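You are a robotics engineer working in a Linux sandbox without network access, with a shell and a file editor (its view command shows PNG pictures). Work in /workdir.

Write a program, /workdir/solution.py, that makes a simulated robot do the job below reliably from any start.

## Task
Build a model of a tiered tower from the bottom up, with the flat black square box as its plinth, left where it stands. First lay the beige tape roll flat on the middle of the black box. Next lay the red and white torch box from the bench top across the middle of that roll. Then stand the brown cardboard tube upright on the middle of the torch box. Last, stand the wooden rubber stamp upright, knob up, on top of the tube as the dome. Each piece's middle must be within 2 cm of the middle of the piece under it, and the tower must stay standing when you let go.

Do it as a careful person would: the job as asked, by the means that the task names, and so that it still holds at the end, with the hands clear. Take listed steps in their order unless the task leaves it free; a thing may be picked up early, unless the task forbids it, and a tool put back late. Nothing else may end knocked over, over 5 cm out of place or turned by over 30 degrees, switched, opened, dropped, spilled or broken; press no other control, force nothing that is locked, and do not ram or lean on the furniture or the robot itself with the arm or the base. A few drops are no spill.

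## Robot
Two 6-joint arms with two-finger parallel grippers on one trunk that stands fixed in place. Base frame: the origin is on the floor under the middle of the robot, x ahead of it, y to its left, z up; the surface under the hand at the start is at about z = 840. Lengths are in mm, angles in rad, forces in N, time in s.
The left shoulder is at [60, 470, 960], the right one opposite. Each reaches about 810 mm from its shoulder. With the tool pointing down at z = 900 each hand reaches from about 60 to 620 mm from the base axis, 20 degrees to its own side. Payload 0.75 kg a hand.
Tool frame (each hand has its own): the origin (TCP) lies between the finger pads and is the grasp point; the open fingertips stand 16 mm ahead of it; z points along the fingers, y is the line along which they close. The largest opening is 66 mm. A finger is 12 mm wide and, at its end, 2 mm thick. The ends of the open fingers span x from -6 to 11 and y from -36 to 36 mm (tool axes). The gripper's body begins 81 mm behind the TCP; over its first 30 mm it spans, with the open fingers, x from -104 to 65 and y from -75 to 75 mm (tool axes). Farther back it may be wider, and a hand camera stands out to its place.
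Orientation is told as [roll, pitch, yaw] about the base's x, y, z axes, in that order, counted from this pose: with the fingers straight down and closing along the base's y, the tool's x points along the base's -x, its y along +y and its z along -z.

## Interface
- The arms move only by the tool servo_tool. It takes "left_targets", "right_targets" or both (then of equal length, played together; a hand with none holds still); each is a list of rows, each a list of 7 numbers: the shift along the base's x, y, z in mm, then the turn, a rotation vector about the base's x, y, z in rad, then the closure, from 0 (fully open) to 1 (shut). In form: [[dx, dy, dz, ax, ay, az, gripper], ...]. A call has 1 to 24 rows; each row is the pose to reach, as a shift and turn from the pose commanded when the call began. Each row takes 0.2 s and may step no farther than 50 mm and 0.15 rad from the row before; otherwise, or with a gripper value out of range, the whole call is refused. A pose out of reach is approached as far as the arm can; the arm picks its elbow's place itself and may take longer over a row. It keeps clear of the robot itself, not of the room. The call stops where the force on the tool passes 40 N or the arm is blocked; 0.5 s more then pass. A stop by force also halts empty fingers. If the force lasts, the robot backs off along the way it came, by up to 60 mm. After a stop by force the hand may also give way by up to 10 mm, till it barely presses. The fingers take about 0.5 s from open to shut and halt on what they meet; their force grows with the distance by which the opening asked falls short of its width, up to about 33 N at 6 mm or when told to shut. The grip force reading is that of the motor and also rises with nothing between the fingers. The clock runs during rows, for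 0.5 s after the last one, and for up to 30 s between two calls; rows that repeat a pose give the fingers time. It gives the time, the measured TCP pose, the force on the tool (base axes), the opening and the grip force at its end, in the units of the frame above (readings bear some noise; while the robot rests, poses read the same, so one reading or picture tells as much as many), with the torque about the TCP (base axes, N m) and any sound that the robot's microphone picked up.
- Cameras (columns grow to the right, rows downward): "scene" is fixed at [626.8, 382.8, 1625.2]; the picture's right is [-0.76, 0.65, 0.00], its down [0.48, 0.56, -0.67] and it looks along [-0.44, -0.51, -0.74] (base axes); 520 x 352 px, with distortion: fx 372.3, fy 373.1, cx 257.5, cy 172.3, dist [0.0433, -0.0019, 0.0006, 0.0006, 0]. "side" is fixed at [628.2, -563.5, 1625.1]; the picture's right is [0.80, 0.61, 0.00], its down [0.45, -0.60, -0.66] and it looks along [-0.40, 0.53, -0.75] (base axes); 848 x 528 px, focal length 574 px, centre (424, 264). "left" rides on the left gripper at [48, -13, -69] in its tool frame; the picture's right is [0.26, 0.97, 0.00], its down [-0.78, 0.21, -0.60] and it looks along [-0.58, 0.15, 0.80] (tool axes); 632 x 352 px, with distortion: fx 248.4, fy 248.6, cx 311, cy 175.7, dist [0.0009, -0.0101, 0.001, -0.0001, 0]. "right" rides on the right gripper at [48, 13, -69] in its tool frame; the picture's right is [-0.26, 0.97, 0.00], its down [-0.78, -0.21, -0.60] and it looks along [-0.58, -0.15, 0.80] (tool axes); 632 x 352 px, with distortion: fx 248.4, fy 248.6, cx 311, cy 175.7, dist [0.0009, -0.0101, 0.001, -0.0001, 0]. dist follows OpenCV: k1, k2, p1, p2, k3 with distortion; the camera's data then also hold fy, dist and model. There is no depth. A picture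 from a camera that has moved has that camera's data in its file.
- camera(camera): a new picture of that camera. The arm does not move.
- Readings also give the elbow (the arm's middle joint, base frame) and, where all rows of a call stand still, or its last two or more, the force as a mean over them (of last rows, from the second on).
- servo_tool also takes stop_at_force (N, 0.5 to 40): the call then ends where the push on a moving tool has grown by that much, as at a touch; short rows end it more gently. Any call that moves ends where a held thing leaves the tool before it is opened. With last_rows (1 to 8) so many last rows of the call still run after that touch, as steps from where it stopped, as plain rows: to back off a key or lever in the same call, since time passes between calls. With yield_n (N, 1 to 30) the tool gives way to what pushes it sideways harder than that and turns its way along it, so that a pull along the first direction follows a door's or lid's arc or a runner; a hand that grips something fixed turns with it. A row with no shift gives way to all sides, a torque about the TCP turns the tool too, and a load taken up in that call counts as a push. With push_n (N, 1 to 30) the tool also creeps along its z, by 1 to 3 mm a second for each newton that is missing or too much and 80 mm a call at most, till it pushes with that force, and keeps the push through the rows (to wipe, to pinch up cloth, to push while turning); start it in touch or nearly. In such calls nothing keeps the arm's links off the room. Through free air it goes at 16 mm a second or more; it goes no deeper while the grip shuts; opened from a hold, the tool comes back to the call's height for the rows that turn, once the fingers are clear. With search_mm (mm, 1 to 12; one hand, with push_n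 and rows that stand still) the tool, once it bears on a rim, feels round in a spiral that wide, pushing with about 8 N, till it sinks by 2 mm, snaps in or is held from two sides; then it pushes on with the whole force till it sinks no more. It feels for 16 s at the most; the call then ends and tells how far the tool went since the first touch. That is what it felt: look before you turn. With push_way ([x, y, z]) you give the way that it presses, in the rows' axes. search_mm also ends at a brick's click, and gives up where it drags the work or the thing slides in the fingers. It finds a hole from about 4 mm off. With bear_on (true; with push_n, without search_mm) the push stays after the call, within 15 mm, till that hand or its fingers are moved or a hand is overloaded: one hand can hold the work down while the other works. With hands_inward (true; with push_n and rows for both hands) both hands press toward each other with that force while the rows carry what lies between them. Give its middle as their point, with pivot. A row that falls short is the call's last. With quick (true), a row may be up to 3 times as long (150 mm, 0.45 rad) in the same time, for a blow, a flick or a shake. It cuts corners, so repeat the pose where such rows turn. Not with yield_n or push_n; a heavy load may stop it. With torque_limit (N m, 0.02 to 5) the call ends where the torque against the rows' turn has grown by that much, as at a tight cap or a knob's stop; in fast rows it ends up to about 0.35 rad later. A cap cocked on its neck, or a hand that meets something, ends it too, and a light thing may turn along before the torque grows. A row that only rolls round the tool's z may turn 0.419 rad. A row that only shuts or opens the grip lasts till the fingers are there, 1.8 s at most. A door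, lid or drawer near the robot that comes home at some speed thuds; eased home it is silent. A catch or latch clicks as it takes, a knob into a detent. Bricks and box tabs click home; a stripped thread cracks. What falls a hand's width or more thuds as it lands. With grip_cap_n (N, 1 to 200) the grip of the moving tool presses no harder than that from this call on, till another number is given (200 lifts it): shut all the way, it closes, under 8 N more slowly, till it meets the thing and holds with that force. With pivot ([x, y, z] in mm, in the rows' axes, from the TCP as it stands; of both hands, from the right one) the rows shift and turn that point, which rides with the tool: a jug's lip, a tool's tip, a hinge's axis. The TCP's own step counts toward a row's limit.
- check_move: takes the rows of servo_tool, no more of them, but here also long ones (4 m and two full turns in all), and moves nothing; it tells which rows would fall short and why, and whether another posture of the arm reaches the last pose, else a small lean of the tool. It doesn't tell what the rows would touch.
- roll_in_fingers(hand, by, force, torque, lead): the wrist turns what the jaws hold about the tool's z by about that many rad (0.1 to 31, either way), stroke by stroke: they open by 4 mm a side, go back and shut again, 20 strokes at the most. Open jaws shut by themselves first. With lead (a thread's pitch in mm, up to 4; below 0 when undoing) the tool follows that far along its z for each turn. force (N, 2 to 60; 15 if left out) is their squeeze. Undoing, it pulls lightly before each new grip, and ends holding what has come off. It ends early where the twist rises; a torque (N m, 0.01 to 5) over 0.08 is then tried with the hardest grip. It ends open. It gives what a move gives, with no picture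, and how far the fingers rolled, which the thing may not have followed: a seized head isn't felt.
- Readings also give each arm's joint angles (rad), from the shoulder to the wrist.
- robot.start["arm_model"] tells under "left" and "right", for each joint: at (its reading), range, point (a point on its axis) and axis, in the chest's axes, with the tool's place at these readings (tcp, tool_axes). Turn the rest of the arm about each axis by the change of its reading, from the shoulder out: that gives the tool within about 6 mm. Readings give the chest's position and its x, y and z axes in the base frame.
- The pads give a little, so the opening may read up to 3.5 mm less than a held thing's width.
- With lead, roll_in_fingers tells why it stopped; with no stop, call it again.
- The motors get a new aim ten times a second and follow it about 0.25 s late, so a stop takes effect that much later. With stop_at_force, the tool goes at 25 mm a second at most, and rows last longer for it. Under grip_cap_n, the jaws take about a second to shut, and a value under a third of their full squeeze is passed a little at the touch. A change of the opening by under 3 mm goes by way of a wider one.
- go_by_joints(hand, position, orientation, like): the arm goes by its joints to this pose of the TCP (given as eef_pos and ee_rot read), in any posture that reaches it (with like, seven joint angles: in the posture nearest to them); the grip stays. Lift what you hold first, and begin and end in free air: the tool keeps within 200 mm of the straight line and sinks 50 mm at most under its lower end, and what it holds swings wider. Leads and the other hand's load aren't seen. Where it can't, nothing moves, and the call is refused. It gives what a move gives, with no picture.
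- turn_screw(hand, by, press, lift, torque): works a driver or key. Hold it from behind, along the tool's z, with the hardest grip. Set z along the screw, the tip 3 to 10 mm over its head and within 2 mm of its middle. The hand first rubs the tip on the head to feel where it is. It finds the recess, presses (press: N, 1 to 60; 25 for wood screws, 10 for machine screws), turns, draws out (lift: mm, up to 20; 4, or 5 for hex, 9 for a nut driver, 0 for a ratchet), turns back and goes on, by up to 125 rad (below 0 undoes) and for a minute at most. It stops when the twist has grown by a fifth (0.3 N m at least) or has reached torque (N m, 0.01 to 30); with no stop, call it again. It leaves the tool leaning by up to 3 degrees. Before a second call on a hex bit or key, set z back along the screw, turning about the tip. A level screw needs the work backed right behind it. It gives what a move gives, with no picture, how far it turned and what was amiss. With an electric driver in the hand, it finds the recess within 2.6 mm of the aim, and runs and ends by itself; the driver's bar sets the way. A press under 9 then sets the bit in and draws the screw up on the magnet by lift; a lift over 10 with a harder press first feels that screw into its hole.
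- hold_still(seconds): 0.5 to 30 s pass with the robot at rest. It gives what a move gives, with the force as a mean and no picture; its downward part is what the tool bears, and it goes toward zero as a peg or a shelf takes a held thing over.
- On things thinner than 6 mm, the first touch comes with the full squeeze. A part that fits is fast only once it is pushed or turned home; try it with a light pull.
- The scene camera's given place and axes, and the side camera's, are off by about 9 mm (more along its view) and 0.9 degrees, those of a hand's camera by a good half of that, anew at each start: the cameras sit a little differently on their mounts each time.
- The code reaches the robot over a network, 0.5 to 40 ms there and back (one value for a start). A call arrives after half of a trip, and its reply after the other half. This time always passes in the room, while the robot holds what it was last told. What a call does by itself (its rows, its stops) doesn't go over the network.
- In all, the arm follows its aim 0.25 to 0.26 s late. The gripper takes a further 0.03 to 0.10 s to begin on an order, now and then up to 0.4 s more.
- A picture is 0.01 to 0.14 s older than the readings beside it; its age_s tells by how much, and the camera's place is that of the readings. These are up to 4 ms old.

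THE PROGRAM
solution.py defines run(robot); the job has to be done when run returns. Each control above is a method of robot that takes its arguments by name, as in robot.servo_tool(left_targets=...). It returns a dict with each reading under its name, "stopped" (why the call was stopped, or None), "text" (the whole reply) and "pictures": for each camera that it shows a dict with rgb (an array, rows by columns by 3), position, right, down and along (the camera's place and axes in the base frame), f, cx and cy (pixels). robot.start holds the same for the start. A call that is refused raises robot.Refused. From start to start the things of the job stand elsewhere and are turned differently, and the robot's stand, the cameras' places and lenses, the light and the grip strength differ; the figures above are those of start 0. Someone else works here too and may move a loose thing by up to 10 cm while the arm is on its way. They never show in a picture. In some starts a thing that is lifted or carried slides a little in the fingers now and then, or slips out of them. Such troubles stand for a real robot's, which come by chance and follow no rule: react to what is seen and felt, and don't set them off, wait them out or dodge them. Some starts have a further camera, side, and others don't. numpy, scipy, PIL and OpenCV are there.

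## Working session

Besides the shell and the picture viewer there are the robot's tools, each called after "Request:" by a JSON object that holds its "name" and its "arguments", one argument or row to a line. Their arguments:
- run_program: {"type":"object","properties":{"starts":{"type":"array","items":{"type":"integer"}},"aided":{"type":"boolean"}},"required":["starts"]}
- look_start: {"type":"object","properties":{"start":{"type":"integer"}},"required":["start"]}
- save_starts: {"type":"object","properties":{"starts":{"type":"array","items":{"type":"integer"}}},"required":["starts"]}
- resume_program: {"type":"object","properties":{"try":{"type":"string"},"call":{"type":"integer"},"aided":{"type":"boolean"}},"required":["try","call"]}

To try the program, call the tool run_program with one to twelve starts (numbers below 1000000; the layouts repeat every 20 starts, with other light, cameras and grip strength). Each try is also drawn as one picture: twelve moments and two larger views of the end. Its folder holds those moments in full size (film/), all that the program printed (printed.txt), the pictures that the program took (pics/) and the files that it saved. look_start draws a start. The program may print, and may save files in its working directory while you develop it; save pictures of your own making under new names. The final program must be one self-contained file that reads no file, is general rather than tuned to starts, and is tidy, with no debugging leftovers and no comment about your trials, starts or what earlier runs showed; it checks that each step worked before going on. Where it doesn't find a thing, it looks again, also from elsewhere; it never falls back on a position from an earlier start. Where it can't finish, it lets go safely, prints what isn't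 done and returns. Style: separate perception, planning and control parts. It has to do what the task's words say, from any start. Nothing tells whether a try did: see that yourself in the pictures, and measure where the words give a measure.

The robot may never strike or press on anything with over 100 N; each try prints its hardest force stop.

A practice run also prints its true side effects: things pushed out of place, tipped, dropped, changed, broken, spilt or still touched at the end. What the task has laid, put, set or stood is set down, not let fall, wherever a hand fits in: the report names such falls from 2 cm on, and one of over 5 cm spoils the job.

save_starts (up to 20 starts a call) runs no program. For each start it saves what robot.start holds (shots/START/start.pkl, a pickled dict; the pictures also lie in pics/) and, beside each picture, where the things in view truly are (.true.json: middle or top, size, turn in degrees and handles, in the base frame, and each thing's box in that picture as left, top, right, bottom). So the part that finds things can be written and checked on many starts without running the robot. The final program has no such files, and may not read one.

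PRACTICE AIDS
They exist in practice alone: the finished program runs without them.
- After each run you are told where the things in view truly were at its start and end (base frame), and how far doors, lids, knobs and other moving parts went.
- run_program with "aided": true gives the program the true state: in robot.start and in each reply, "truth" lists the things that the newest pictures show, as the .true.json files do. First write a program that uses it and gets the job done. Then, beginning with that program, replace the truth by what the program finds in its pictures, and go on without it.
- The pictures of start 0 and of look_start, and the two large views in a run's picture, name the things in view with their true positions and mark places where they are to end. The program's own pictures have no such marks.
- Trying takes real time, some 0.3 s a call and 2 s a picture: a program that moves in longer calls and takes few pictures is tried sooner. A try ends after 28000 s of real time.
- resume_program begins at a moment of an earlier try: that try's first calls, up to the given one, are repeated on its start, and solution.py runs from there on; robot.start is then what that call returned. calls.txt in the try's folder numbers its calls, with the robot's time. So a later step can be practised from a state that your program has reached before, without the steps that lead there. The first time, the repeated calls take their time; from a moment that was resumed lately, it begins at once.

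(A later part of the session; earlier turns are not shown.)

View /workdir/runs/006_start1/film.png

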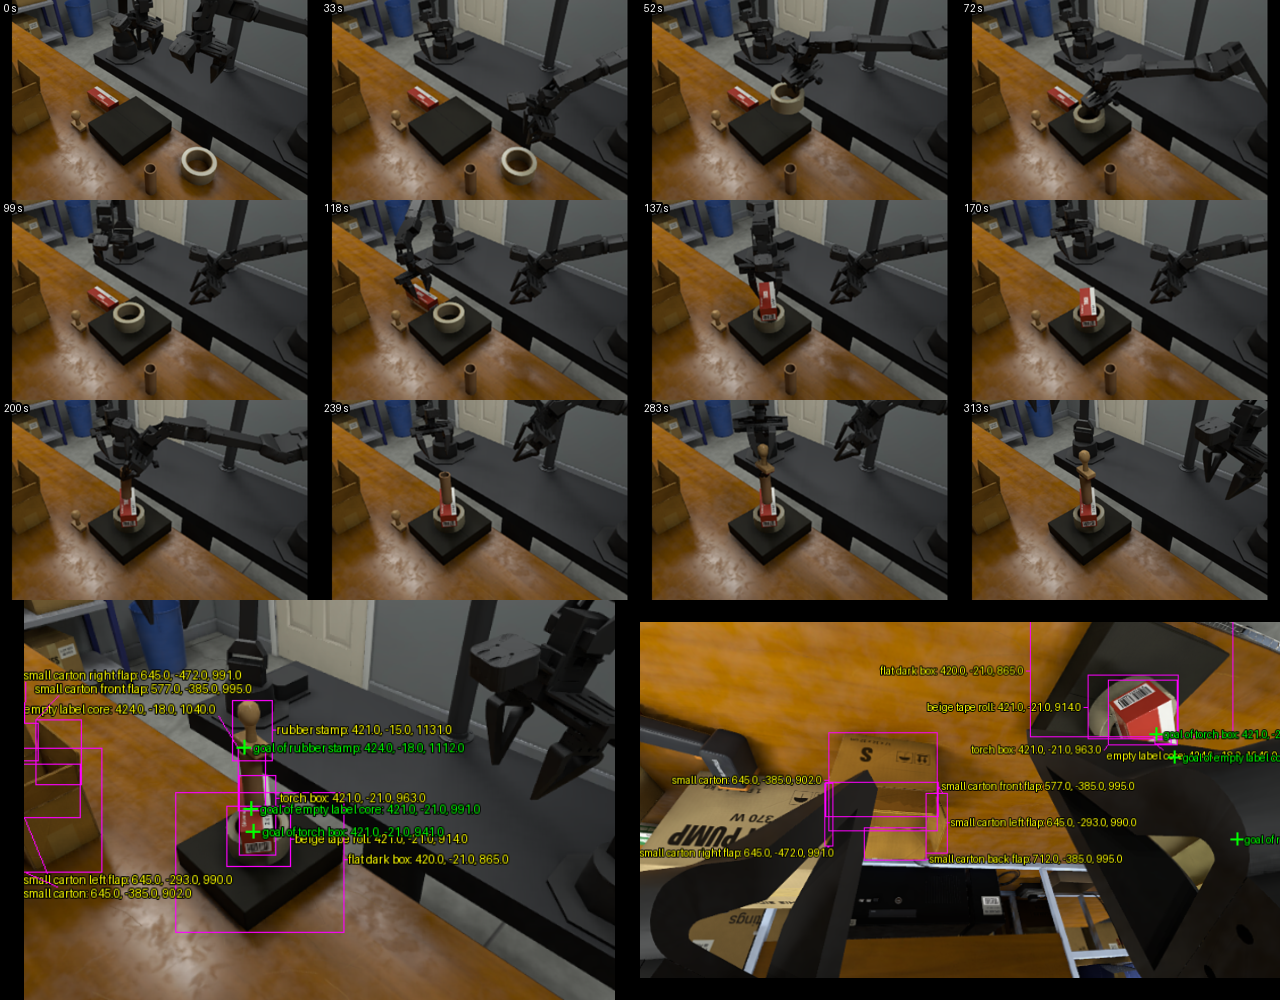

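```bash
cd /workdir && cut -c1-230 runs/006_start1/printed.txt | sed 's/  */ /g' | head -150
```

```text
[ 0.0 #0] 001_scene ok: 
[ 0.0 #0] find black box scene True [409.6 -25.5 840. ] lean 0
[ 0.0 #0] find tape roll scene True [376.6 247.3 840.1] lean 0
[ 0.0 #0] find torch box scene True [ 388.3 -215.8 840. ] lean 0
[ 0.0 #0] find cardboard tube scene True [525.5 189.2 840. ] lean 0
[ 0.0 #0] find rubber stamp scene True [ 526.9 -185.2 840. ] lean 0
[ 0.0 #0] 002_side ok:blac,tape,torc,card,rubb 
[ 0.0 #0] 003_left ok:blac,tape,card 
[ 0.0 #0] 004_right ok:blac,tape,torc,rubb 
[ 0.0 #0] PLAN tape roll left tilt 20 head -44 -> -90 flip False [ 0.7 0.1 2.2 0. 0.5 -0.1] [ 0.9 0.7 1. 0.2 1.2 -0.7] cpu 4.7
[ 20.7 #1] move right by [ 4.4 -154.1 -99.8] err [-2.6 -0.6 5.3] 1.4deg dq [ -346. -712. 1262. 212. -977. -1659.] eq [ -8. -3. -19. 19. 41. -14.] F [9.8, 10.2, 4.0] op 66.0
[ 21.8 #3] 005_right ok:blac,tape,torc,card,rubb blac[-0.4 0.4 -0.1] tape[-1.7 0.7 0.2] torc[ 0.9 -0.8 -0. ] card[-0.9 1.4 0.1] rubb[ 1.9 -0.1 0.4]
[ 26.8 #4] move left by [ -51.7 132.1 -133.5] err [-1.4 2.2 4.8] 0.7deg dq [-134. -575. 1070. -58. -695. -731.] eq [-13. -17. -3. 15. 13. -18.] F [7.0, -8.3, 5.1] op 66.0
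[ 27.8 #6] 006_left ok:blac,tape,card blac[-1. 1.7 -0.1] tape[-1.6 0.8 0.3] torc[ 0.8 -0.8 -0. ] card[-0.8 1.3 0. ] rubb[ 1.8 -0.1 0.4]
[ 30.4 #7] move left by [ 75.4 -70.1 -45.9] err [-0.6 0.9 -5.6] 1.3deg dq [ -13. 307. -85. 36. -383. -194.] eq [ -7. 16. -1. 14. 7. -18.] F [-10.1, 7.4, -2.2] op 66.0
[ 31.4 #9] 007_left ok:blac,tape,card blac[-0.8 1.6 -0.1] tape[-1.7 0.9 0.4] torc[ 0.8 -0.8 -0. ] card[-0.8 1.4 0. ] rubb[ 1.8 -0.1 0.4]
[ 32.9 #10] fingers left [40] -> 40.2 0.0
[ 34.7 #11] move left by [ 9.2 -10.5 -36.8] err [-2.3 1.9 -0.8] 0.6deg dq [ 9. 97. 34. -10. -151. 7.] eq [ 6. -6. 9. -19. 1. 17.] F [2.3, -0.3, 7.0] op 40.2
[ 36.2 #12] move left by [ 2.2 -1.9 0.7] err [-0.3 -0.6 0.5] 0.7deg dq [ -6. 6. -9. 19. -1. -17.] eq [-3. -3. 4. 16. -7. -9.] F [-10.8, 6.7, -1.7] op 40.2
[ 37.6 #13] move left by [ 0.3 0.6 -0.5] err [-0.4 0.5 -0.9] 0.6deg dq [ 3. 3. -4. -16. 7. 9.] eq [ 3. 3. -3. -10. 8. 6.] F [-9.2, 8.4, -1.7] op 40.2
[ 38.6 #15] 008_left ok:blac,tape,card blac[-0.8 1.6 -0.2] tape[-1.7 0.9 0.4] torc[ 0.8 -0.8 0. ] card[-0.8 1.4 0. ] rubb[ 1.8 -0.1 0.4]
[ 40.8 #16] move left by [ 8.3 -8.5 -32.2] err [-1.9 0.6 -1.4] 0.4deg dq [ -3. 98. 9. 18. -116. -21.] eq [ 3. -2. 8. -4. -6. 14.] F [1.6, -0.5, 6.7] op 40.2
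[ 42.1 #17] move left by [ 1.8 -0.6 1.3] err [ 0.3 -0.4 0.3] 0.3deg dq [ -3. 2. -8. 4. 6. -13.] eq [ -2. 0. -1. 10. -1. -12.] F [-11.2, 7.6, -0.2] op 40.2
[ 43.2 #19] 009_left ok:blac,tape blac[-0.8 1.5 -0.1] tape[-1.7 0.9 0.3] torc[ 0.9 -0.8 -0. ] card[-0.9 1.5 0. ] rubb[ 1.8 -0.1 0.4]
[ 45.3 #20] fingers left [20 13 0] -> 15.7 31.1
[ 47.1 #21] move left by [ 0.8 0.3 40. ] err [ 0.2 -0.1 0.8] 0.5deg dq [ -0. -80. -60. -10. 139. 13.] eq [ -1. -3. 2. 2. -4. -10.] F [0.5, 1.3, -11.4] op 15.7
[ 48.1 #23] 010_left ok:tape blac[-0.8 1.5 -0.1] tape[-2.4 1.1 0.2] torc[ 0.9 -0.8 -0. ] card[-0.9 1.5 0. ] rubb[ 1.8 -0.1 0.4] lean 0.3/0 inhand[15. 44.6 32.5]
[ 52.2 #24] move left by [ -14.4 -182.3 109.8] err [ 2.6 0.3 -7.5] 1.1deg dq [ 223. 355. -883. 176. 604. -565.] eq [-6. 17. -3. 5. 3. 2.] F [-12.5, 16.9, -9.6] op 15.5
[ 54.1 #25] move left by [ 33.8 -59.2 -63.5] err [-0.2 -0.2 -5. ] 0.5deg dq [ 17. 282. -255. -5. -45. -0.] eq [ 2. 1. 15. -2. -17. -9.] F [-11.7, 17.3, -3.0] op 15.5
[ 55.1 #28] 011_right ok:blac,tape,torc,rubb blac[-0.5 1.1 -0.1] tape[-0.6 -0.6 1.7] torc[ 0.8 -0.9 0.1] card[-0.8 1.3 -0. ] rubb[ 1.7 -0.1 0.3] lean 2.5/4 inhand[13.5 45.3 32.5]
[ 55.1 #28] 012_left ok:blac,tape blac[-0.5 1.3 -0.1] tape[-0.4 -0.5 1.5] torc[ 0.8 -0.9 0.1] card[-0.8 1.3 -0. ] rubb[ 1.7 -0.1 0.4] lean 3.1/4 inhand[12.3 45.7 31.9]
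[ 58.7 #29] move left by [ 0. 4.2 -9.6] err [-1.8 0.3 1.4] 0.3deg dq [-11. 32. -33. 16. 53. 1.] eq [ 1. -5. 4. 4. 3. -3.] F [-11.5, 14.7, -3.9] op 15.5
[ 59.9 #30] move left by [ 1.8 -0.3 -1.5] err [ 2.4 -1.5 1.1] 0.6deg dq [-1. 5. -4. -4. -3. 3.] eq [-1. 2. -5. -1. -7. -1.] F [0.7, 0.0, 2.5] op 15.5
[ 61.0 #31] move left by [-2.4 1.5 -1.1] err [-1.3 2.8 -2.9] 1.1deg dq [ 1. -2. 5. 1. 7. 1.] eq [-1. 4. -1. -3. 16. -2.] F [17.3, -22.9, 1.0] op 15.5
[ 62.4 #32] move left by [ 1.3 -2.9 2.9] err [ 0.6 0.9 -2.2] 0.2deg dq [ 1. -4. 1. 3. -16. 2.] eq [-1. 2. 3. -2. -2. -3.] F [11.6, -15.1, -1.4] op 15.5
[ 63.4 #35] 013_right ok:blac,tape,torc,rubb blac[-0.5 1.1 -0.2] tape[-0.7 -0.8 1.4] torc[ 0.8 -0.9 0.1] card[-0.8 1.3 -0. ] rubb[ 1.7 -0.1 0.4] lean 0.4/1 inhand[12.1 45.8 31.7]
[ 63.4 #35] 014_left ok:blac,tape blac[-0.5 1.1 -0.2] tape[-0.8 -0.9 1.4] torc[ 0.8 -0.9 0.1] card[-0.8 1.3 -0. ] rubb[ 1.7 -0.1 0.4] lean 0.4/1 inhand[12. 45.7 31.6]
[ 66.4 #36] move left by [ -0.2 -0.1 -12.1] err [-1.1 0.3 1.6] 0.5deg dq [ -1. 10. 22. 7. -25. -8.] eq [ 2. -11. 15. -0. -11. 7.] F [5.6, -6.9, 5.0] op 15.5
[ 67.7 #37] move left by [ 1.1 -0.4 -1.7] err [-0.6 -0.1 1.3] 0.2deg dq [ -1. 11. -15. 0. 11. -7.] eq [-0. -2. 1. 4. 1. -1.] F [-17.4, 21.7, -6.5] op 15.4
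[ 68.8 #40] 015_right ok:blac,tape,torc,rubb blac[-0.4 1.1 -0.2] tape[-0.6 -1.7 2. ] torc[ 0.7 -1. 0.2] card[-0.7 1.3 -0. ] rubb[ 1.8 -0.1 0.4] lean 0.2/1 inhand[12. 45.7 31.7]
[ 68.8 #40] 016_left ok:tape blac[-0.4 1.1 -0.2] tape[-0.6 -1.7 2.1] torc[ 0.7 -1. 0.2] card[-0.7 1.3 -0. ] rubb[ 1.7 -0.1 0.4] lean 0.2/1 inhand[12. 45.7 31.5]
[ 71.5 #41] move left by [ 0.5 0.6 -8.1] err [ 0.2 -0.7 2.2] 0.6deg dq [ -0. 5. 17. -2. -20. -5.] eq [-0. -5. 3. 3. -6. 5.] F [11.6, -15.3, 13.8] op 15.5
[ 72.6 #43] 017_right ok:blac,tape,torc,rubb blac[-0.4 1.1 -0.2] tape[-0.6 -1.8 1.6] torc[ 0.7 -1.1 0.3] card[-0.7 1.3 0. ] rubb[ 1.8 -0.1 0.4] lean 0.4/1 inhand[12. 45.7 31.5]
[ 75.8 #44] fingers left [14. 19. 25. 40.] -> 40.6 0.0
[ 78.2 #45] move left by [ 4.3 25.6 75.7] err [ 1. -3.9 -0.7] 0.5deg dq [-36. -97. -82. -3. 182. 9.] eq [ 4. 24. -40. -5. 21. 3.] F [-2.2, 2.1, -9.7] op 40.6
[ 79.1 #46] fingers left [66.] -> 66.1 0.0
[ 80.2 #49] 018_right ok:blac,tape,torc,rubb blac[-0.6 0.7 -0.3] tape[0. 0.1 0.9] torc[ 0.6 -1.1 0.4] card[-0.7 1.2 0.1] rubb[ 1.7 -0.1 0.4]
[ 80.2 #49] 019_left ok:blac,tape,torc blac[-0.3 0.9 -0.3] tape[-0.4 -0.3 1.2] torc[ 0.7 -0.9 0.3] card[-0.8 1.3 0. ] rubb[1.7 0. 0.4]
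[ 80.2 #49] PLAN torch box right tilt 20 head 90 -> 51 flip False [ 0.5 0.3 1.9 0.4 0.8 -1.3] [ 0.9 0.6 1.1 -0.1 1.2 -0. ] cpu 7.3
[ 93.6 #50] move left by [-112.3 124. -0.7] err [ 0.7 -0.5 10.4] 1.1deg dq [ 171. -811. 1253. -381. -862. 903.] eq [ 8. -13. -20. -25. 26. 13.] F [8.0, -11.9, 3.3] op 66.1
[ 94.7 #52] 020_left ok:blac,tape,torc,card blac[-0.1 0.3 -0.3] tape[-0.2 0.4 1. ] torc[ 0.7 -0.8 0.1] card[-0.8 1.4 0.1] rubb[1.7 0.2 0.4]
[ 97.8 #53] move right by [ 23.8 -20.2 -6.6] err [ 1.8 1. -5.3] 1.2deg dq [ 53. 266. -302. -291. 434. 676.] eq [-2. 23. -7. 0. 4. -9.] F [-9.8, -9.1, -6.8] op 66.0
[ 98.8 #55] 021_right ok:blac,tape,torc,rubb blac[-0.4 0.5 -0.3] tape[-0.1 0.2 0.9] torc[ 0.6 -0.8 0.2] card[-0.7 1.3 0.1] rubb[1.5 0. 0.4]
[ 103.8 #56] move right by [ 94.7 22.1 -55.5] err [-1. -2.5 -3.9] 2.0deg dq [ -272. 228. -59. 367. -319. -1359.] eq [-18. 13. -0. 30. 17. -23.] F [-14.0, -5.2, -1.0] op 66.0
[ 104.8 #58] 022_right ok:blac,tape,torc,card,rubb blac[-0.2 0.6 -0.4] tape[-0.1 0.2 1. ] torc[ 0.5 -0.8 0.3] card[-0.7 1.4 0.1] rubb[1.6 0. 0.5]
[ 107.9 #59] move right by [ 0.7 19.4 -37.8] err [-1.6 0.3 1.6] 0.3deg dq [ 53. 69. 39. -1. -144. 6.] eq [ 1. -4. -0. 3. 8. 1.] F [3.8, 1.2, 5.0] op 66.0
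[ 108.9 #61] 023_right ok:blac,tape,torc,card,rubb blac[-0.1 0.7 -0.4] tape[-0.1 0.1 1. ] torc[ 0.6 -0.8 0.3] card[-0.7 1.4 0.1] rubb[1.6 0. 0.5]
[ 111.4 #62] move right by [ 1. 11.8 -32.9] err [-2.3 -1.5 0.2] 0.1deg dq [ 24. 76. 12. 23. -91. -20.] eq [ 0. -8. 12. 0. -5. -3.] F [4.6, 0.6, 7.1] op 66.0
[ 112.7 #63] move right by [ 2.1 1.5 -0.3] err [ 0.1 1. -1.4] 0.5deg dq [ -0. 8. -12. -0. 5. 3.] eq [ 1. 7. -7. 1. 5. -5.] F [-13.9, -8.1, -0.3] op 66.0
[ 113.8 #65] 024_right ok:blac,tape,torc,rubb blac[-0.1 0.7 -0.4] tape[-0.2 0.1 1. ] torc[ 0.6 -0.8 0.3] card[-0.7 1.4 0.1] rubb[1.6 0.1 0.5]
[ 116.6 #66] fingers right [55 48 0] -> 49.6 32.7
[ 118.3 #67] move right by [ 0.6 -0.6 39.9] err [-0.7 -0.4 -2.1] 0.6deg dq [ -0. -68. -51. -37. 109. 59.] eq [ 2. 1. 5. -4. -6. -7.] F [-0.7, -0.5, -11.0] op 49.4
[ 119.3 #69] 025_right ok:blac,tape,torc,card,rubb blac[-0.1 0.7 -0.4] tape[-0.2 0.1 1. ] torc[-4.9 -0.1 7.7] card[-0.7 1.4 0.1] rubb[1.6 0.1 0.5] lean 6.5/0 inhand[23.3 1.4 46.4]
[ 123.6 #70] move right by [ 1.6 -1. 109.8] err [ 2.3 0.9 -0.8] 0.3deg dq [ -0. -112. -229. -59. 322. 129.] eq [ -1. 11. -13. -0. 7. -4.] F [-0.6, -0.4, -11.7] op 49.4
[ 127.0 #71] move right by [-20.3 129.9 75.6] err [ 3.7 2. -2.4] 1.7deg dq [ 354. 76. -318. -300. -60. 1127.] eq [ 9. 21. -24. -33. 13. 19.] F [-6.9, -10.7, -6.8] op 49.4
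[ 128.7 #72] move right by [ 39.2 53.4 -67.6] err [-2.2 -1.7 -5. ] 0.5deg dq [ -8. 244. -150. 33. -105. -20.] eq [ 2. -8. 29. -2. -16. 10.] F [-14.4, -18.1, -7.1] op 49.4
[ 129.7 #75] 026_left ok:blac,tape,torc,card blac[ 0.7 0.5 -0.4] tape[-0.1 0.2 1. ] torc[0. 0.3 1.2] card[-1.1 1.7 0.2] rubb[1.9 0.4 0.5] lean 6.8/8 inhand[20. 1.6 51.6]
[ 129.7 #75] 027_right ok:blac,torc blac[ 0.4 0.7 -0.4] tape[-0.1 0.2 1. ] torc[ 3.2 1.5 -1.6] card[-0.9 1.7 0.2] rubb[1.8 0.3 0.6] lean 8.2/8 inhand[23. -3.5 58.5]
[ 138.7 #77] move right by [-2. 3.8 1.8] err [-0.8 0.2 0.5] 0.3deg dq [ 12. 136. -271. -13. 277. 15.] eq [ 3. 0. -2. -4. 4. 1.] F [-18.3, -24.6, -12.3] op 49.4
[ 139.8 #78] move right by [ 1.4 0.3 -0.9] err [ 0.1 -0.8 -2.2] 0.6deg dq [-4. 1. 3. 6. -8. 1.] eq [-1. 7. -7. -1. 11. -1.] F [-11.3, -13.8, -6.4] op 49.4
[ 141.2 #79] move right by [-0.1 0.8 2.2] err [ 0.8 1.3 -1.7] 0.6deg dq [ 1. -7. 7. 1. -11. 1.] eq [ -3. 2. 3. 10. -10. -2.] F [19.1, 26.2, 5.7] op 49.4
[ 142.5 #80] move right by [-0.8 -1.3 1.7] err [ 1.9 -0.8 4. ] 0.4deg dq [ 3. -2. -3. -10. 10. 2.] eq [ -1. 4. -21. -6. 15. -2.] F [2.7, 2.5, -7.4] op 49.4
[ 143.6 #83] 028_left ok:blac,tape,torc,card blac[ 0.4 0.5 -0.4] tape[-0.1 0.4 1. ] torc[ 0.8 -1. 0.4] card[-1. 1.7 0.2] rubb[1.8 0.4 0.6] lean 0.2/0 inhand[24.3 -3.1 56.9]
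[ 143.6 #83] 029_right ok:blac,tape,torc,card,rubb blac[ 0.2 0.4 -0.4] tape[-0.1 0.4 1. ] torc[-0.1 -0.1 0.4] card[-0.9 1.7 0.2] rubb[1.6 0.3 0.6] lean 0.6/0 inhand[24. -3. 57.8]
[ 146.4 #84] move right by [ -0.3 1.8 -21.3] err [-0.4 -0.8 -1.7] 0.3deg dq [ 6. -3. 76. -11. -71. 5.] eq [-1. -2. 8. 2. -2. 3.] F [20.1, 25.3, 4.5] op 49.4
[ 147.8 #85] move right by [0.3 0.9 1.9] err [0.6 1. 2.3] 0.5deg dq [ 1. 1. -8. -1. 2. -4.] eq [ 1. -1. -3. -2. -3. 3.] F [-1.7, -4.7, -11.6] op 49.4
[ 148.9 #86] move right by [-0.6 -1. -2.3] err [ 0. -2. -2.5] 0.5deg dq [-1. 1. 3. 2. 3. -4.] eq [-0. -2. 11. -5. -2. 3.] F [18.7, 25.7, 3.0] op 49.4
[ 150.3 #87] move right by [-0. 2. 2.5] err [-0.4 -0.2 0.6] 0.4deg dq [ 0. 2. -11. 5. 2. -3.] eq [-2. -2. 1. 6. 1. 2.] F [-15.1, -20.7, -10.0] op 49.4
[ 151.3 #90] 030_left ok:blac,tape,torc,card blac[ 0.3 0.3 -0.4] tape[-0.1 0.5 1. ] torc[ 0.6 -1. 1. ] card[-0.9 1.7 0.3] rubb[1.6 0.3 0.6] lean 0.1/0 inhand[24. -3.3 57.8]
[ 151.3 #90] 031_right ok:blac,tape,torc,card,rubb blac[ 0.2 0.3 -0.4] tape[-0.1 0.5 1. ] torc[ 0. -0.3 1. ] card[-0.9 1.7 0.3] rubb[1.5 0.3 0.7] lean 0.3/0 inhand[24.1 -3.1 57.8]
[ 154.5 #91] move right by [ 0.7 -0.1 -9. ] err [0.3 0.2 0.6] 0.5deg dq [ -0. 2. 26. -4. -26. -0.] eq [ 0. -7. 12. -2. -14. 2.] F [1.7, 2.1, 4.1] op 49.4
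[ 155.6 #93] 032_left ok:blac,tape,torc,card blac[ 0.2 0.2 -0.4] tape[-0.1 0.5 1. ] torc[0.5 0.1 0.7] card[-0.9 1.8 0.3] rubb[1.5 0.3 0.7] lean 0.4/0 inhand[24.1 -3.3 57.7]
[ 157.8 #94] fingers right [48. 53. 59. 66.] -> 65.8 0.1
[ 160.2 #95] move right by [-16.5 -20.2 75.6] err [1.5 3.4 5.7] 0.4deg dq [ 2. -84. -111. -0. 195. -1.] eq [ -1. 26. -63. 6. 34. -4.] F [-1.7, -2.0, -9.2] op 65.8
[ 160.9 #96] fingers right [66.] -> 65.8 0.1
[ 162.0 #99] 033_left ok:blac,tape,torc,card blac[ 0.2 0.1 -0.4] tape[-0.1 0.6 1. ] torc[ 1. -0.3 0.7] card[-0.9 1.8 0.3] rubb[1.5 0.3 0.7]
[ 162.0 #99] 034_right ok:blac,tape,torc,card,rubb blac[ 0.4 -0.1 -0.4] tape[-0.1 0.5 1. ] torc[0.2 0.2 0.8] card[-0.9 1.8 0.3] rubb[1.5 0.3 0.7]
[ 162.0 #99] PLAN cardboard tube left tilt 40 head -13 -> -54 flip False [ 0.6 0.4 1.7 -0.6 0.4 0.9] [ 1. 0.4 1.1 -0. 0.9 0. ] cpu 2.2
[ 170.0 #100] move right by [ -96.5 -159.5 -36.4] err [-0.1 -2.1 9. ] 1.0deg dq [-214. -832. 1320. 407. -714. -686.] eq [-11. -18. -7. 15. 14. -12.] F [10.2, 9.5, 4.7] op 65.8
[ 171.0 #102] 035_right ok:blac,tape,torc,rubb blac[ 0.5 -0.1 -0.4] tape[-0.1 0.5 1. ] torc[0.1 0.4 0.8] card[-0.9 1.8 0.3] rubb[1.5 0.2 0.7]
[ 174.2 #103] move left by [133.6 111.7 4.2] err [ 0.6 -1.6 -8.1] 1.3deg dq [-458. 285. -479. 146. 678. -139.] eq [ 3. 23. -4. -2. 4. 10.] F [-13.5, 8.0, -6.2] op 66.1
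[ 175.2 #105] 036_left ok:blac,card blac[ 0.5 -0.1 -0.4] tape[-0.1 0.5 1. ] torc[0.1 0.4 0.8] card[-0.9 1.8 0.4] rubb[1.5 0.2 0.7]
[ 178.6 #106] move left by [ 75.4 -37.7 -36.2] err [-0.9 0.5 -3.8] 0.8deg dq [ 69. 61. 204. -518. -689. 724.] eq [ 6. 4. 12. -37. -5. 32.] F [0.9, -0.6, 5.2] op 66.1
[ 179.6 #108] 037_left ok:blac,card blac[ 0.4 -0.1 -0.4] tape[-0.1 0.5 1. ] torc[0.1 0.4 0.8] card[-1. 1.8 0.4] rubb[1.6 0.3 0.7]
[ 181.1 #109] fingers left [58] -> 58.0 0.0
[ 182.8 #110] move left by [ 29.1 -6.9 -28.3] err [ 0.8 1.5 -0.3] 0.2deg dq [-39. 117. -65. 0. -72. -9.] eq [-4. -1. 4. -5. -6. 3.] F [-13.4, 8.9, -0.8] op 58.0
[ 183.8 #112] 038_left ok:blac,card blac[ 0.4 -0.1 -0.4] tape[-0.1 0.5 1. ] torc[0.1 0.4 0.8] card[-1. 1.8 0.4] rubb[1.6 0.3 0.7]
[ 186.0 #113] move left by [ 20.3 -6.9 -26.5] err [-1.7 1.4 1.1] 0.2deg dq [-17. 101. -62. -21. -38. 14.] eq [ 0. -8. 10. -9. -2. 7.] F [-12.0, 9.6, 2.8] op 58.0
[ 187.3 #114] move left by [ 1.6 -1.3 -1.4] err [ 1.4 -0.6 -0.3] 0.1deg dq [ -0. 9. -10. 9. 2. -7.] eq [-2. 4. -7. 9. 1. -9.] F [-13.0, 10.8, -0.2] op 58.0
[ 188.3 #116] 039_left ok:card blac[ 0.4 -0.1 -0.5] tape[-0.1 0.5 1. ] torc[0.1 0.4 0.8] card[-1. 1.8 0.4] rubb[1.6 0.3 0.7]
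[ 190.3 #117] fingers left [38 31 0] -> 29.7 29.2
[ 192.1 #118] move left by [ 0.8 0.7 40.2] err [ 0.9 -0.6 -0.8] 0.5deg dq [ -0. -59. -56. 102. 99. -117.] eq [ 2. 8. -11. -3. 13. 4.] F [-1.1, 1.2, -9.5] op 29.7
[ 193.1 #120] 040_left ok:card blac[ 0.4 -0.1 -0.5] tape[-0.1 0.5 1. ] torc[0.1 0.4 0.8] card[1.2 0.9 1.3] rubb[1.6 0.3 0.7] lean 1.0/0 inhand[45.1 0.6 56. ]
[ 195.5 #121] move left by [ 0.8 0.9 50.2] err [-0.6 0.1 -2.5] 0.2deg dq [ -0. -53. -96. 84. 135. -104.] eq [ -0. -1. 10. -2. -11. 5.] F [-1.5, 0.4, -9.6] op 29.7
[ 198.4 #122] move left by [-151.9 -153.5 163.8] err [ 2.8 -3.7 2.3] 0.6deg dq [ 315. -43. -502. 393. 484. -619.] eq [ -4. 22. -39. 11. 16. -1.] F [0.3, 1.3, -9.9] op 29.7
[ 200.3 #123] move left by [ 37.6 -53. -72.3] err [-1.9 -1. -4.1] 0.7deg dq [ 3. 218. -91. -11. -126. 1.] eq [ 4. -6. 24. -2. -20. -6.] F [-13.4, 21.4, -10.4] op 29.7
[ 201.4 #126] 041_right ok:blac,tape,torc,card,rubb blac[ 0.5 -0.1 -0.4] tape[-0.1 0.5 1. ] torc[0.1 0.5 0.8] card[-1.3 -0.2 2. ] rubb[1.6 0.2 0.7] lean 3.8/4 inhand[49. 0.6 66.8]
[ 201.4 #126] 042_left ok:torc,card blac[ 0.5 -0.1 -0.4] tape[-0.1 0.5 1. ] torc[0.1 0.5 0.7] card[-0.8 -0.7 2.2] rubb[1.6 0.2 0.7] lean 3.8/4 inhand[52.5 0.5 70.2]
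[ 207.5 #127] move left by [3.3 0.5 2.4] err [0.2 2.7 0.2] 0.5deg dq [ -8. 72. -157. 14. 150. -7.] eq [-5. -6. 8. 8. 3. -2.] F [-16.5, 23.0, -13.6] op 29.7
[ 208.7 #128] move left by [-0.4 -2.8 0.3] err [ 1.3 -1.2 0.6] 0.5deg dq [ 6. 6. -8. -8. -3. 2.] eq [ -0. 7. -12. -1. 2. -8.] F [-15.0, 23.7, -12.7] op 29.7
[ 210.0 #129] move left by [-1.3 1.2 -0.6] err [ 0.5 0.5 -3.7] 0.7deg dq [ 0. -7. 12. 1. -2. 8.] eq [ 1. -2. 15. -8. -10. -7.] F [18.7, -26.5, 12.4] op 29.7
[ 211.4 #130] move left by [-0.5 -0.5 3.8] err [-0.6 1.5 3.9] 0.5deg dq [ -1. 2. -15. 8. 10. 6.] eq [ 1. -1. -12. -5. 16. 9.] F [-16.5, 22.7, -13.7] op 29.7
[ 212.4 #133] 043_right ok:blac,tape,torc,card,rubb blac[ 0.6 -0.1 -0.4] tape[-0.1 0.4 1. ] torc[0.1 0.5 0.7] card[-0.6 -0.9 2.4] rubb[1.6 0.2 0.7] lean 0.1/0 inhand[52.5 0.5 69.9]
[ 212.4 #133] 044_left ok:card blac[ 0.6 -0.1 -0.4] tape[-0.1 0.4 1. ] torc[0.1 0.5 0.7] card[-0.7 -1.2 2.4] rubb[1.6 0.2 0.7] lean 0.1/0 inhand[51.8 0.6 70.7]
[ 215.7 #134] move left by [ 0.7 -1.4 -18.7] err [ 0.5 -0.7 -4.5] 0.2deg dq [ 0. -12. 84. 0. -69. -0.] eq [-0. 3. 9. 1. -9. 2.] F [17.9, -26.3, 10.4] op 29.7
[ 217.1 #135] move left by [-0.6 0.7 4.7] err [ 0.7 -0.2 5.1] 0.3deg dq [ 1. -3. -9. -1. 10. -2.] eq [ -2. 5. -25. 5. 17. -1.] F [-5.5, 8.0, -10.6] op 29.7
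[ 218.6 #136] move left by [-0.8 0.2 -5. ] err [-0.9 0.1 -5. ] 0.3deg dq [ 2. -6. 25. -5. -17. 1.] eq [ -0. -8. 30. 4. -22. 3.] F [17.6, -24.3, 10.5] op 29.7
[ 220.2 #137] move left by [ 0.9 -0.1 5.1] err [-1.4 -0.6 0. ] 0.2deg dq [ 0. 8. -30. -4. 22. -4.] eq [ 3. 2. -5. -3. 7. 5.] F [-15.4, 22.3, -13.2] op 29.7
[ 221.2 #140] 045_right ok:blac,tape,torc,card,rubb blac[ 0.6 -0.1 -0.4] tape[-0.1 0.4 1. ] torc[0. 0.6 0.7] card[-1.4 -0.6 2.5] rubb[1.6 0.2 0.7] lean 0.4/1 inhand[52.1 0.6 70.3]
[ 221.2 #140] 046_left ok:torc,card blac[ 0.7 -0.2 -0.4] tape[-0.1 0.4 1. ] torc[0. 0.6 0.7] card[-1. -0.6 3. ] rubb[1.6 0.1 0.6] lean 0.4/1 inhand[52.5 0.5 70.3]
[ 224.4 #141] move left by [ 1. 0.3 -8.4] err [2.6 1.4 3.1] 0.2deg dq [ -2. -11. 50. 2. -45. -2.] eq [ -6. 2. -12. 6. 7. -6.] F [17.3, -24.3, 11.1] op 29.7
[ 225.5 #143] 047_right ok:blac,tape,torc,card,rubb blac[ 0.7 -0.2 -0.4] tape[-0.1 0.4 1. ] torc[0. 0.6 0.7] card[-0.4 -0. 2.3] rubb[1.6 0.1 0.6] lean 0.2/0 inhand[52.5 0.6 70.3]
[ 228.8 #144] fingers left [29. 34. 40. 58.] -> 57.5 0.0
[ 231.2 #145] move left by [-26.5 37.4 65.6] err [ 0.7 -1.5 0.4] 0.3deg dq [ -0. -152. 24. 0. 129. -0.] eq [ 3. 7. -12. -7. 3. 5.] F [2.4, -2.3, -5.8] op 57.5
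[ 231.9 #146] fingers left [66.] -> 65.8 0.2
[ 232.9 #149] 048_right ok:blac,tape,torc,card,rubb blac[ 0.7 -0.1 -0.5] tape[-0.1 0.4 1. ] torc[0. 0.6 0.7] card[-0.5 -0.7 1.6] rubb[1.6 0.1 0.7]
[ 232.9 #149] 049_left ok:torc,card blac[ 0.6 -0.2 -0.5] tape[-0.1 0.4 1. ] torc[-0. 0.6 0.7] card[-0.1 -0.2 1.7] rubb[1.5 0.1 0.7]
[ 232.9 #149] PLAN rubber stamp right tilt 50 head 59 -> 51 flip False [ 0.4 0.5 1.7 1.1 0.5 -1.6] [ 0.9 0.3 1.1 -0. 0.9 -0. ] cpu 1.6
[ 238.7 #150] move left by [-123. 113.4 11.1] err [-0.6 -1.7 15.3] 1.8deg dq [ 115. -611. 754. -78. -173. 129.] eq [ 8. -5. -34. -11. 9. 9.] F [7.2, -11.1, 10.9] op 65.8
[ 239.8 #152] 050_left ok:blac,tape,torc,card blac[ 0.6 -0.3 -0.5] tape[-0.2 0.4 1. ] torc[-0. 0.6 0.7] card[0.1 0.1 1.6] rubb[1.5 0.1 0.7]
[ 243.2 #153] move right by [103.8 -29.8 -52.5] err [-1.1 3. -6. ] 1.4deg dq [ -61. 457. -462. -426. 405. 746.] eq [ 7. 22. -12. 1. 15. 3.] F [-14.1, -9.0, -5.2] op 65.8
[ 244.2 #155] 051_right ok:blac,rubb blac[ 0.6 -0.3 -0.5] tape[-0.1 0.4 1. ] torc[-0. 0.5 0.7] card[0.1 0.1 1.6] rubb[1.5 0. 0.7]
[ 249.2 #156] move right by [ 89.1 2.4 -43.6] err [-0.3 -1.5 -1.2] 1.7deg dq [ -319. 85. 265. 1120. -618. -1609.] eq [-14. 9. -3. 24. 30. -15.] F [3.4, 1.9, 6.4] op 65.8
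[ 250.3 #158] 052_right ok:blac,tape,rubb blac[ 0.1 -0.6 -0.7] tape[0.2 0.7 1.2] torc[0.4 0.9 0.8] card[0.5 0.4 1.8] rubb[1.7 0.2 0.9]
[ 251.9 #159] fingers right [56] -> 55.8 0.1
[ 253.7 #160] move right by [ 17.7 31.4 -25. ] err [ 0.5 -0.4 -2.4] 0.3deg dq [ 69. 111. -82. 23. -87. -12.] eq [-1. 6. -3. -7. 1. 4.] F [-12.7, -6.1, 2.0] op 55.8
[ 254.7 #162] 053_right ok:blac,rubb blac[-0.2 0. -0.9] tape[0.5 0.1 1.3] torc[0.6 0.3 1. ] card[ 0.7 -0.2 1.9] rubb[ 1.8 -0.4 1.1]
[ 256.4 #163] move right by [ 12.5 23.1 -19.7] err [-2.4 -0.7 0.4] 0.5deg dq [ 39. 90. -71. 40. -42. -17.] eq [ 4. -10. 18. 17. -15. -15.] F [-14.5, -6.1, 3.2] op 55.8
[ 257.8 #164] move right by [ 2.3 0.8 -0.6] err [ 0.3 1.3 -0.2] 0.3deg dq [ -4. 11. -18. -16. 15. 15.] eq [ 2. 4. -8. -14. 5. 15.] F [-16.0, -5.5, 2.5] op 55.8
[ 258.8 #166] 054_right ok:blac,rubb blac[-0.4 0.3 -0.9] tape[ 0.5 -0.2 1.4] torc[ 0.7 -0. 1. ] card[ 0.8 -0.5 2. ] rubb[ 1.8 -0.7 1.3]
[ 260.8 #167] move right by [-0.9 -2. 0.4] err [ 0.7 -0.3 -2.1] 0.1deg dq [ -1. -8. 15. 19. -11. -16.] eq [ -2. 6. -1. 10. 1. -13.] F [15.8, 7.6, -5.0] op 55.8
[ 262.1 #168] move right by [-0.7 0.3 2. ] err [ 0.3 -1.2 -1.7] 0.4deg dq [ 2. -5. 1. -10. -1. 13.] eq [ -1. 1. 7. 18. -8. -20.] F [14.1, 5.2, -8.1] op 55.8
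[ 263.6 #169] move right by [-0.3 1.2 1.7] err [0.6 1.5 4.3] 0.5deg dq [ 1. -1. -7. -18. 8. 20.] eq [ -1. -3. -11. -18. 13. 16.] F [-3.7, -1.1, -8.4] op 55.8
[ 265.0 #170] move right by [-0.6 -1.4 -4.4] err [-0.6 -0.5 -2.1] 0.3deg dq [ 1. 3. 11. 18. -13. -16.] eq [ 1. 1. 6. 10. -5. -6.] F [4.4, 2.0, 4.7] op 55.8
[ 267.0 #171] fingers right [37 30 0] -> 26.9 33.1
[ 269.0 #172] move right by [ 0.7 -0.8 39.7] err [1.5 2.1 0.5] 0.3deg dq [ -0. -70. -38. -170. 49. 195.] eq [ 1. 7. -13. -6. 6. 6.] F [-2.1, -0.3, -9.0] op 26.9
[ 270.0 #174] 055_right ok:blac,tape,rubb blac[-0.1 0.7 -1. ] tape[ 0.2 -0.6 1.4] torc[ 0.4 -0.5 1.1] card[ 0.5 -0.9 2. ] rubb[ 0.1 -1.3 2.3] lean 1.6/2 inhand[44.4 -1.1 39.9]
[ 276.7 #175] move right by [-82.9 -59. 258.8] err [ 1.6 -2.1 5.6] 0.6deg dq [ -48. -463. -254. -458. 566. 636.] eq [ -6. 1. -17. -1. 7. 5.] F [-0.3, 1.5, -9.8] op 26.0
[ 279.3 #176] move right by [-29.1 215.9 -15.9] err [ 3.8 5. -7.9] 1.1deg dq [ 561. 364. -420. -589. -121. 742.] eq [ 4. 29. -24. -14. 9. -0.] F [-13.7, -19.3, -12.8] op 24.9
[ 280.3 #179] 056_left ok:blac,tape,torc,card,rubb blac[-0.5 -0.8 -0.8] tape[0.7 0.9 1.2] torc[0.8 1.1 0.9] card[1. 0.8 1.7] rubb[0.9 1.1 3.2] lean 1.9/4 inhand[42.8 -1.6 38.4]
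```

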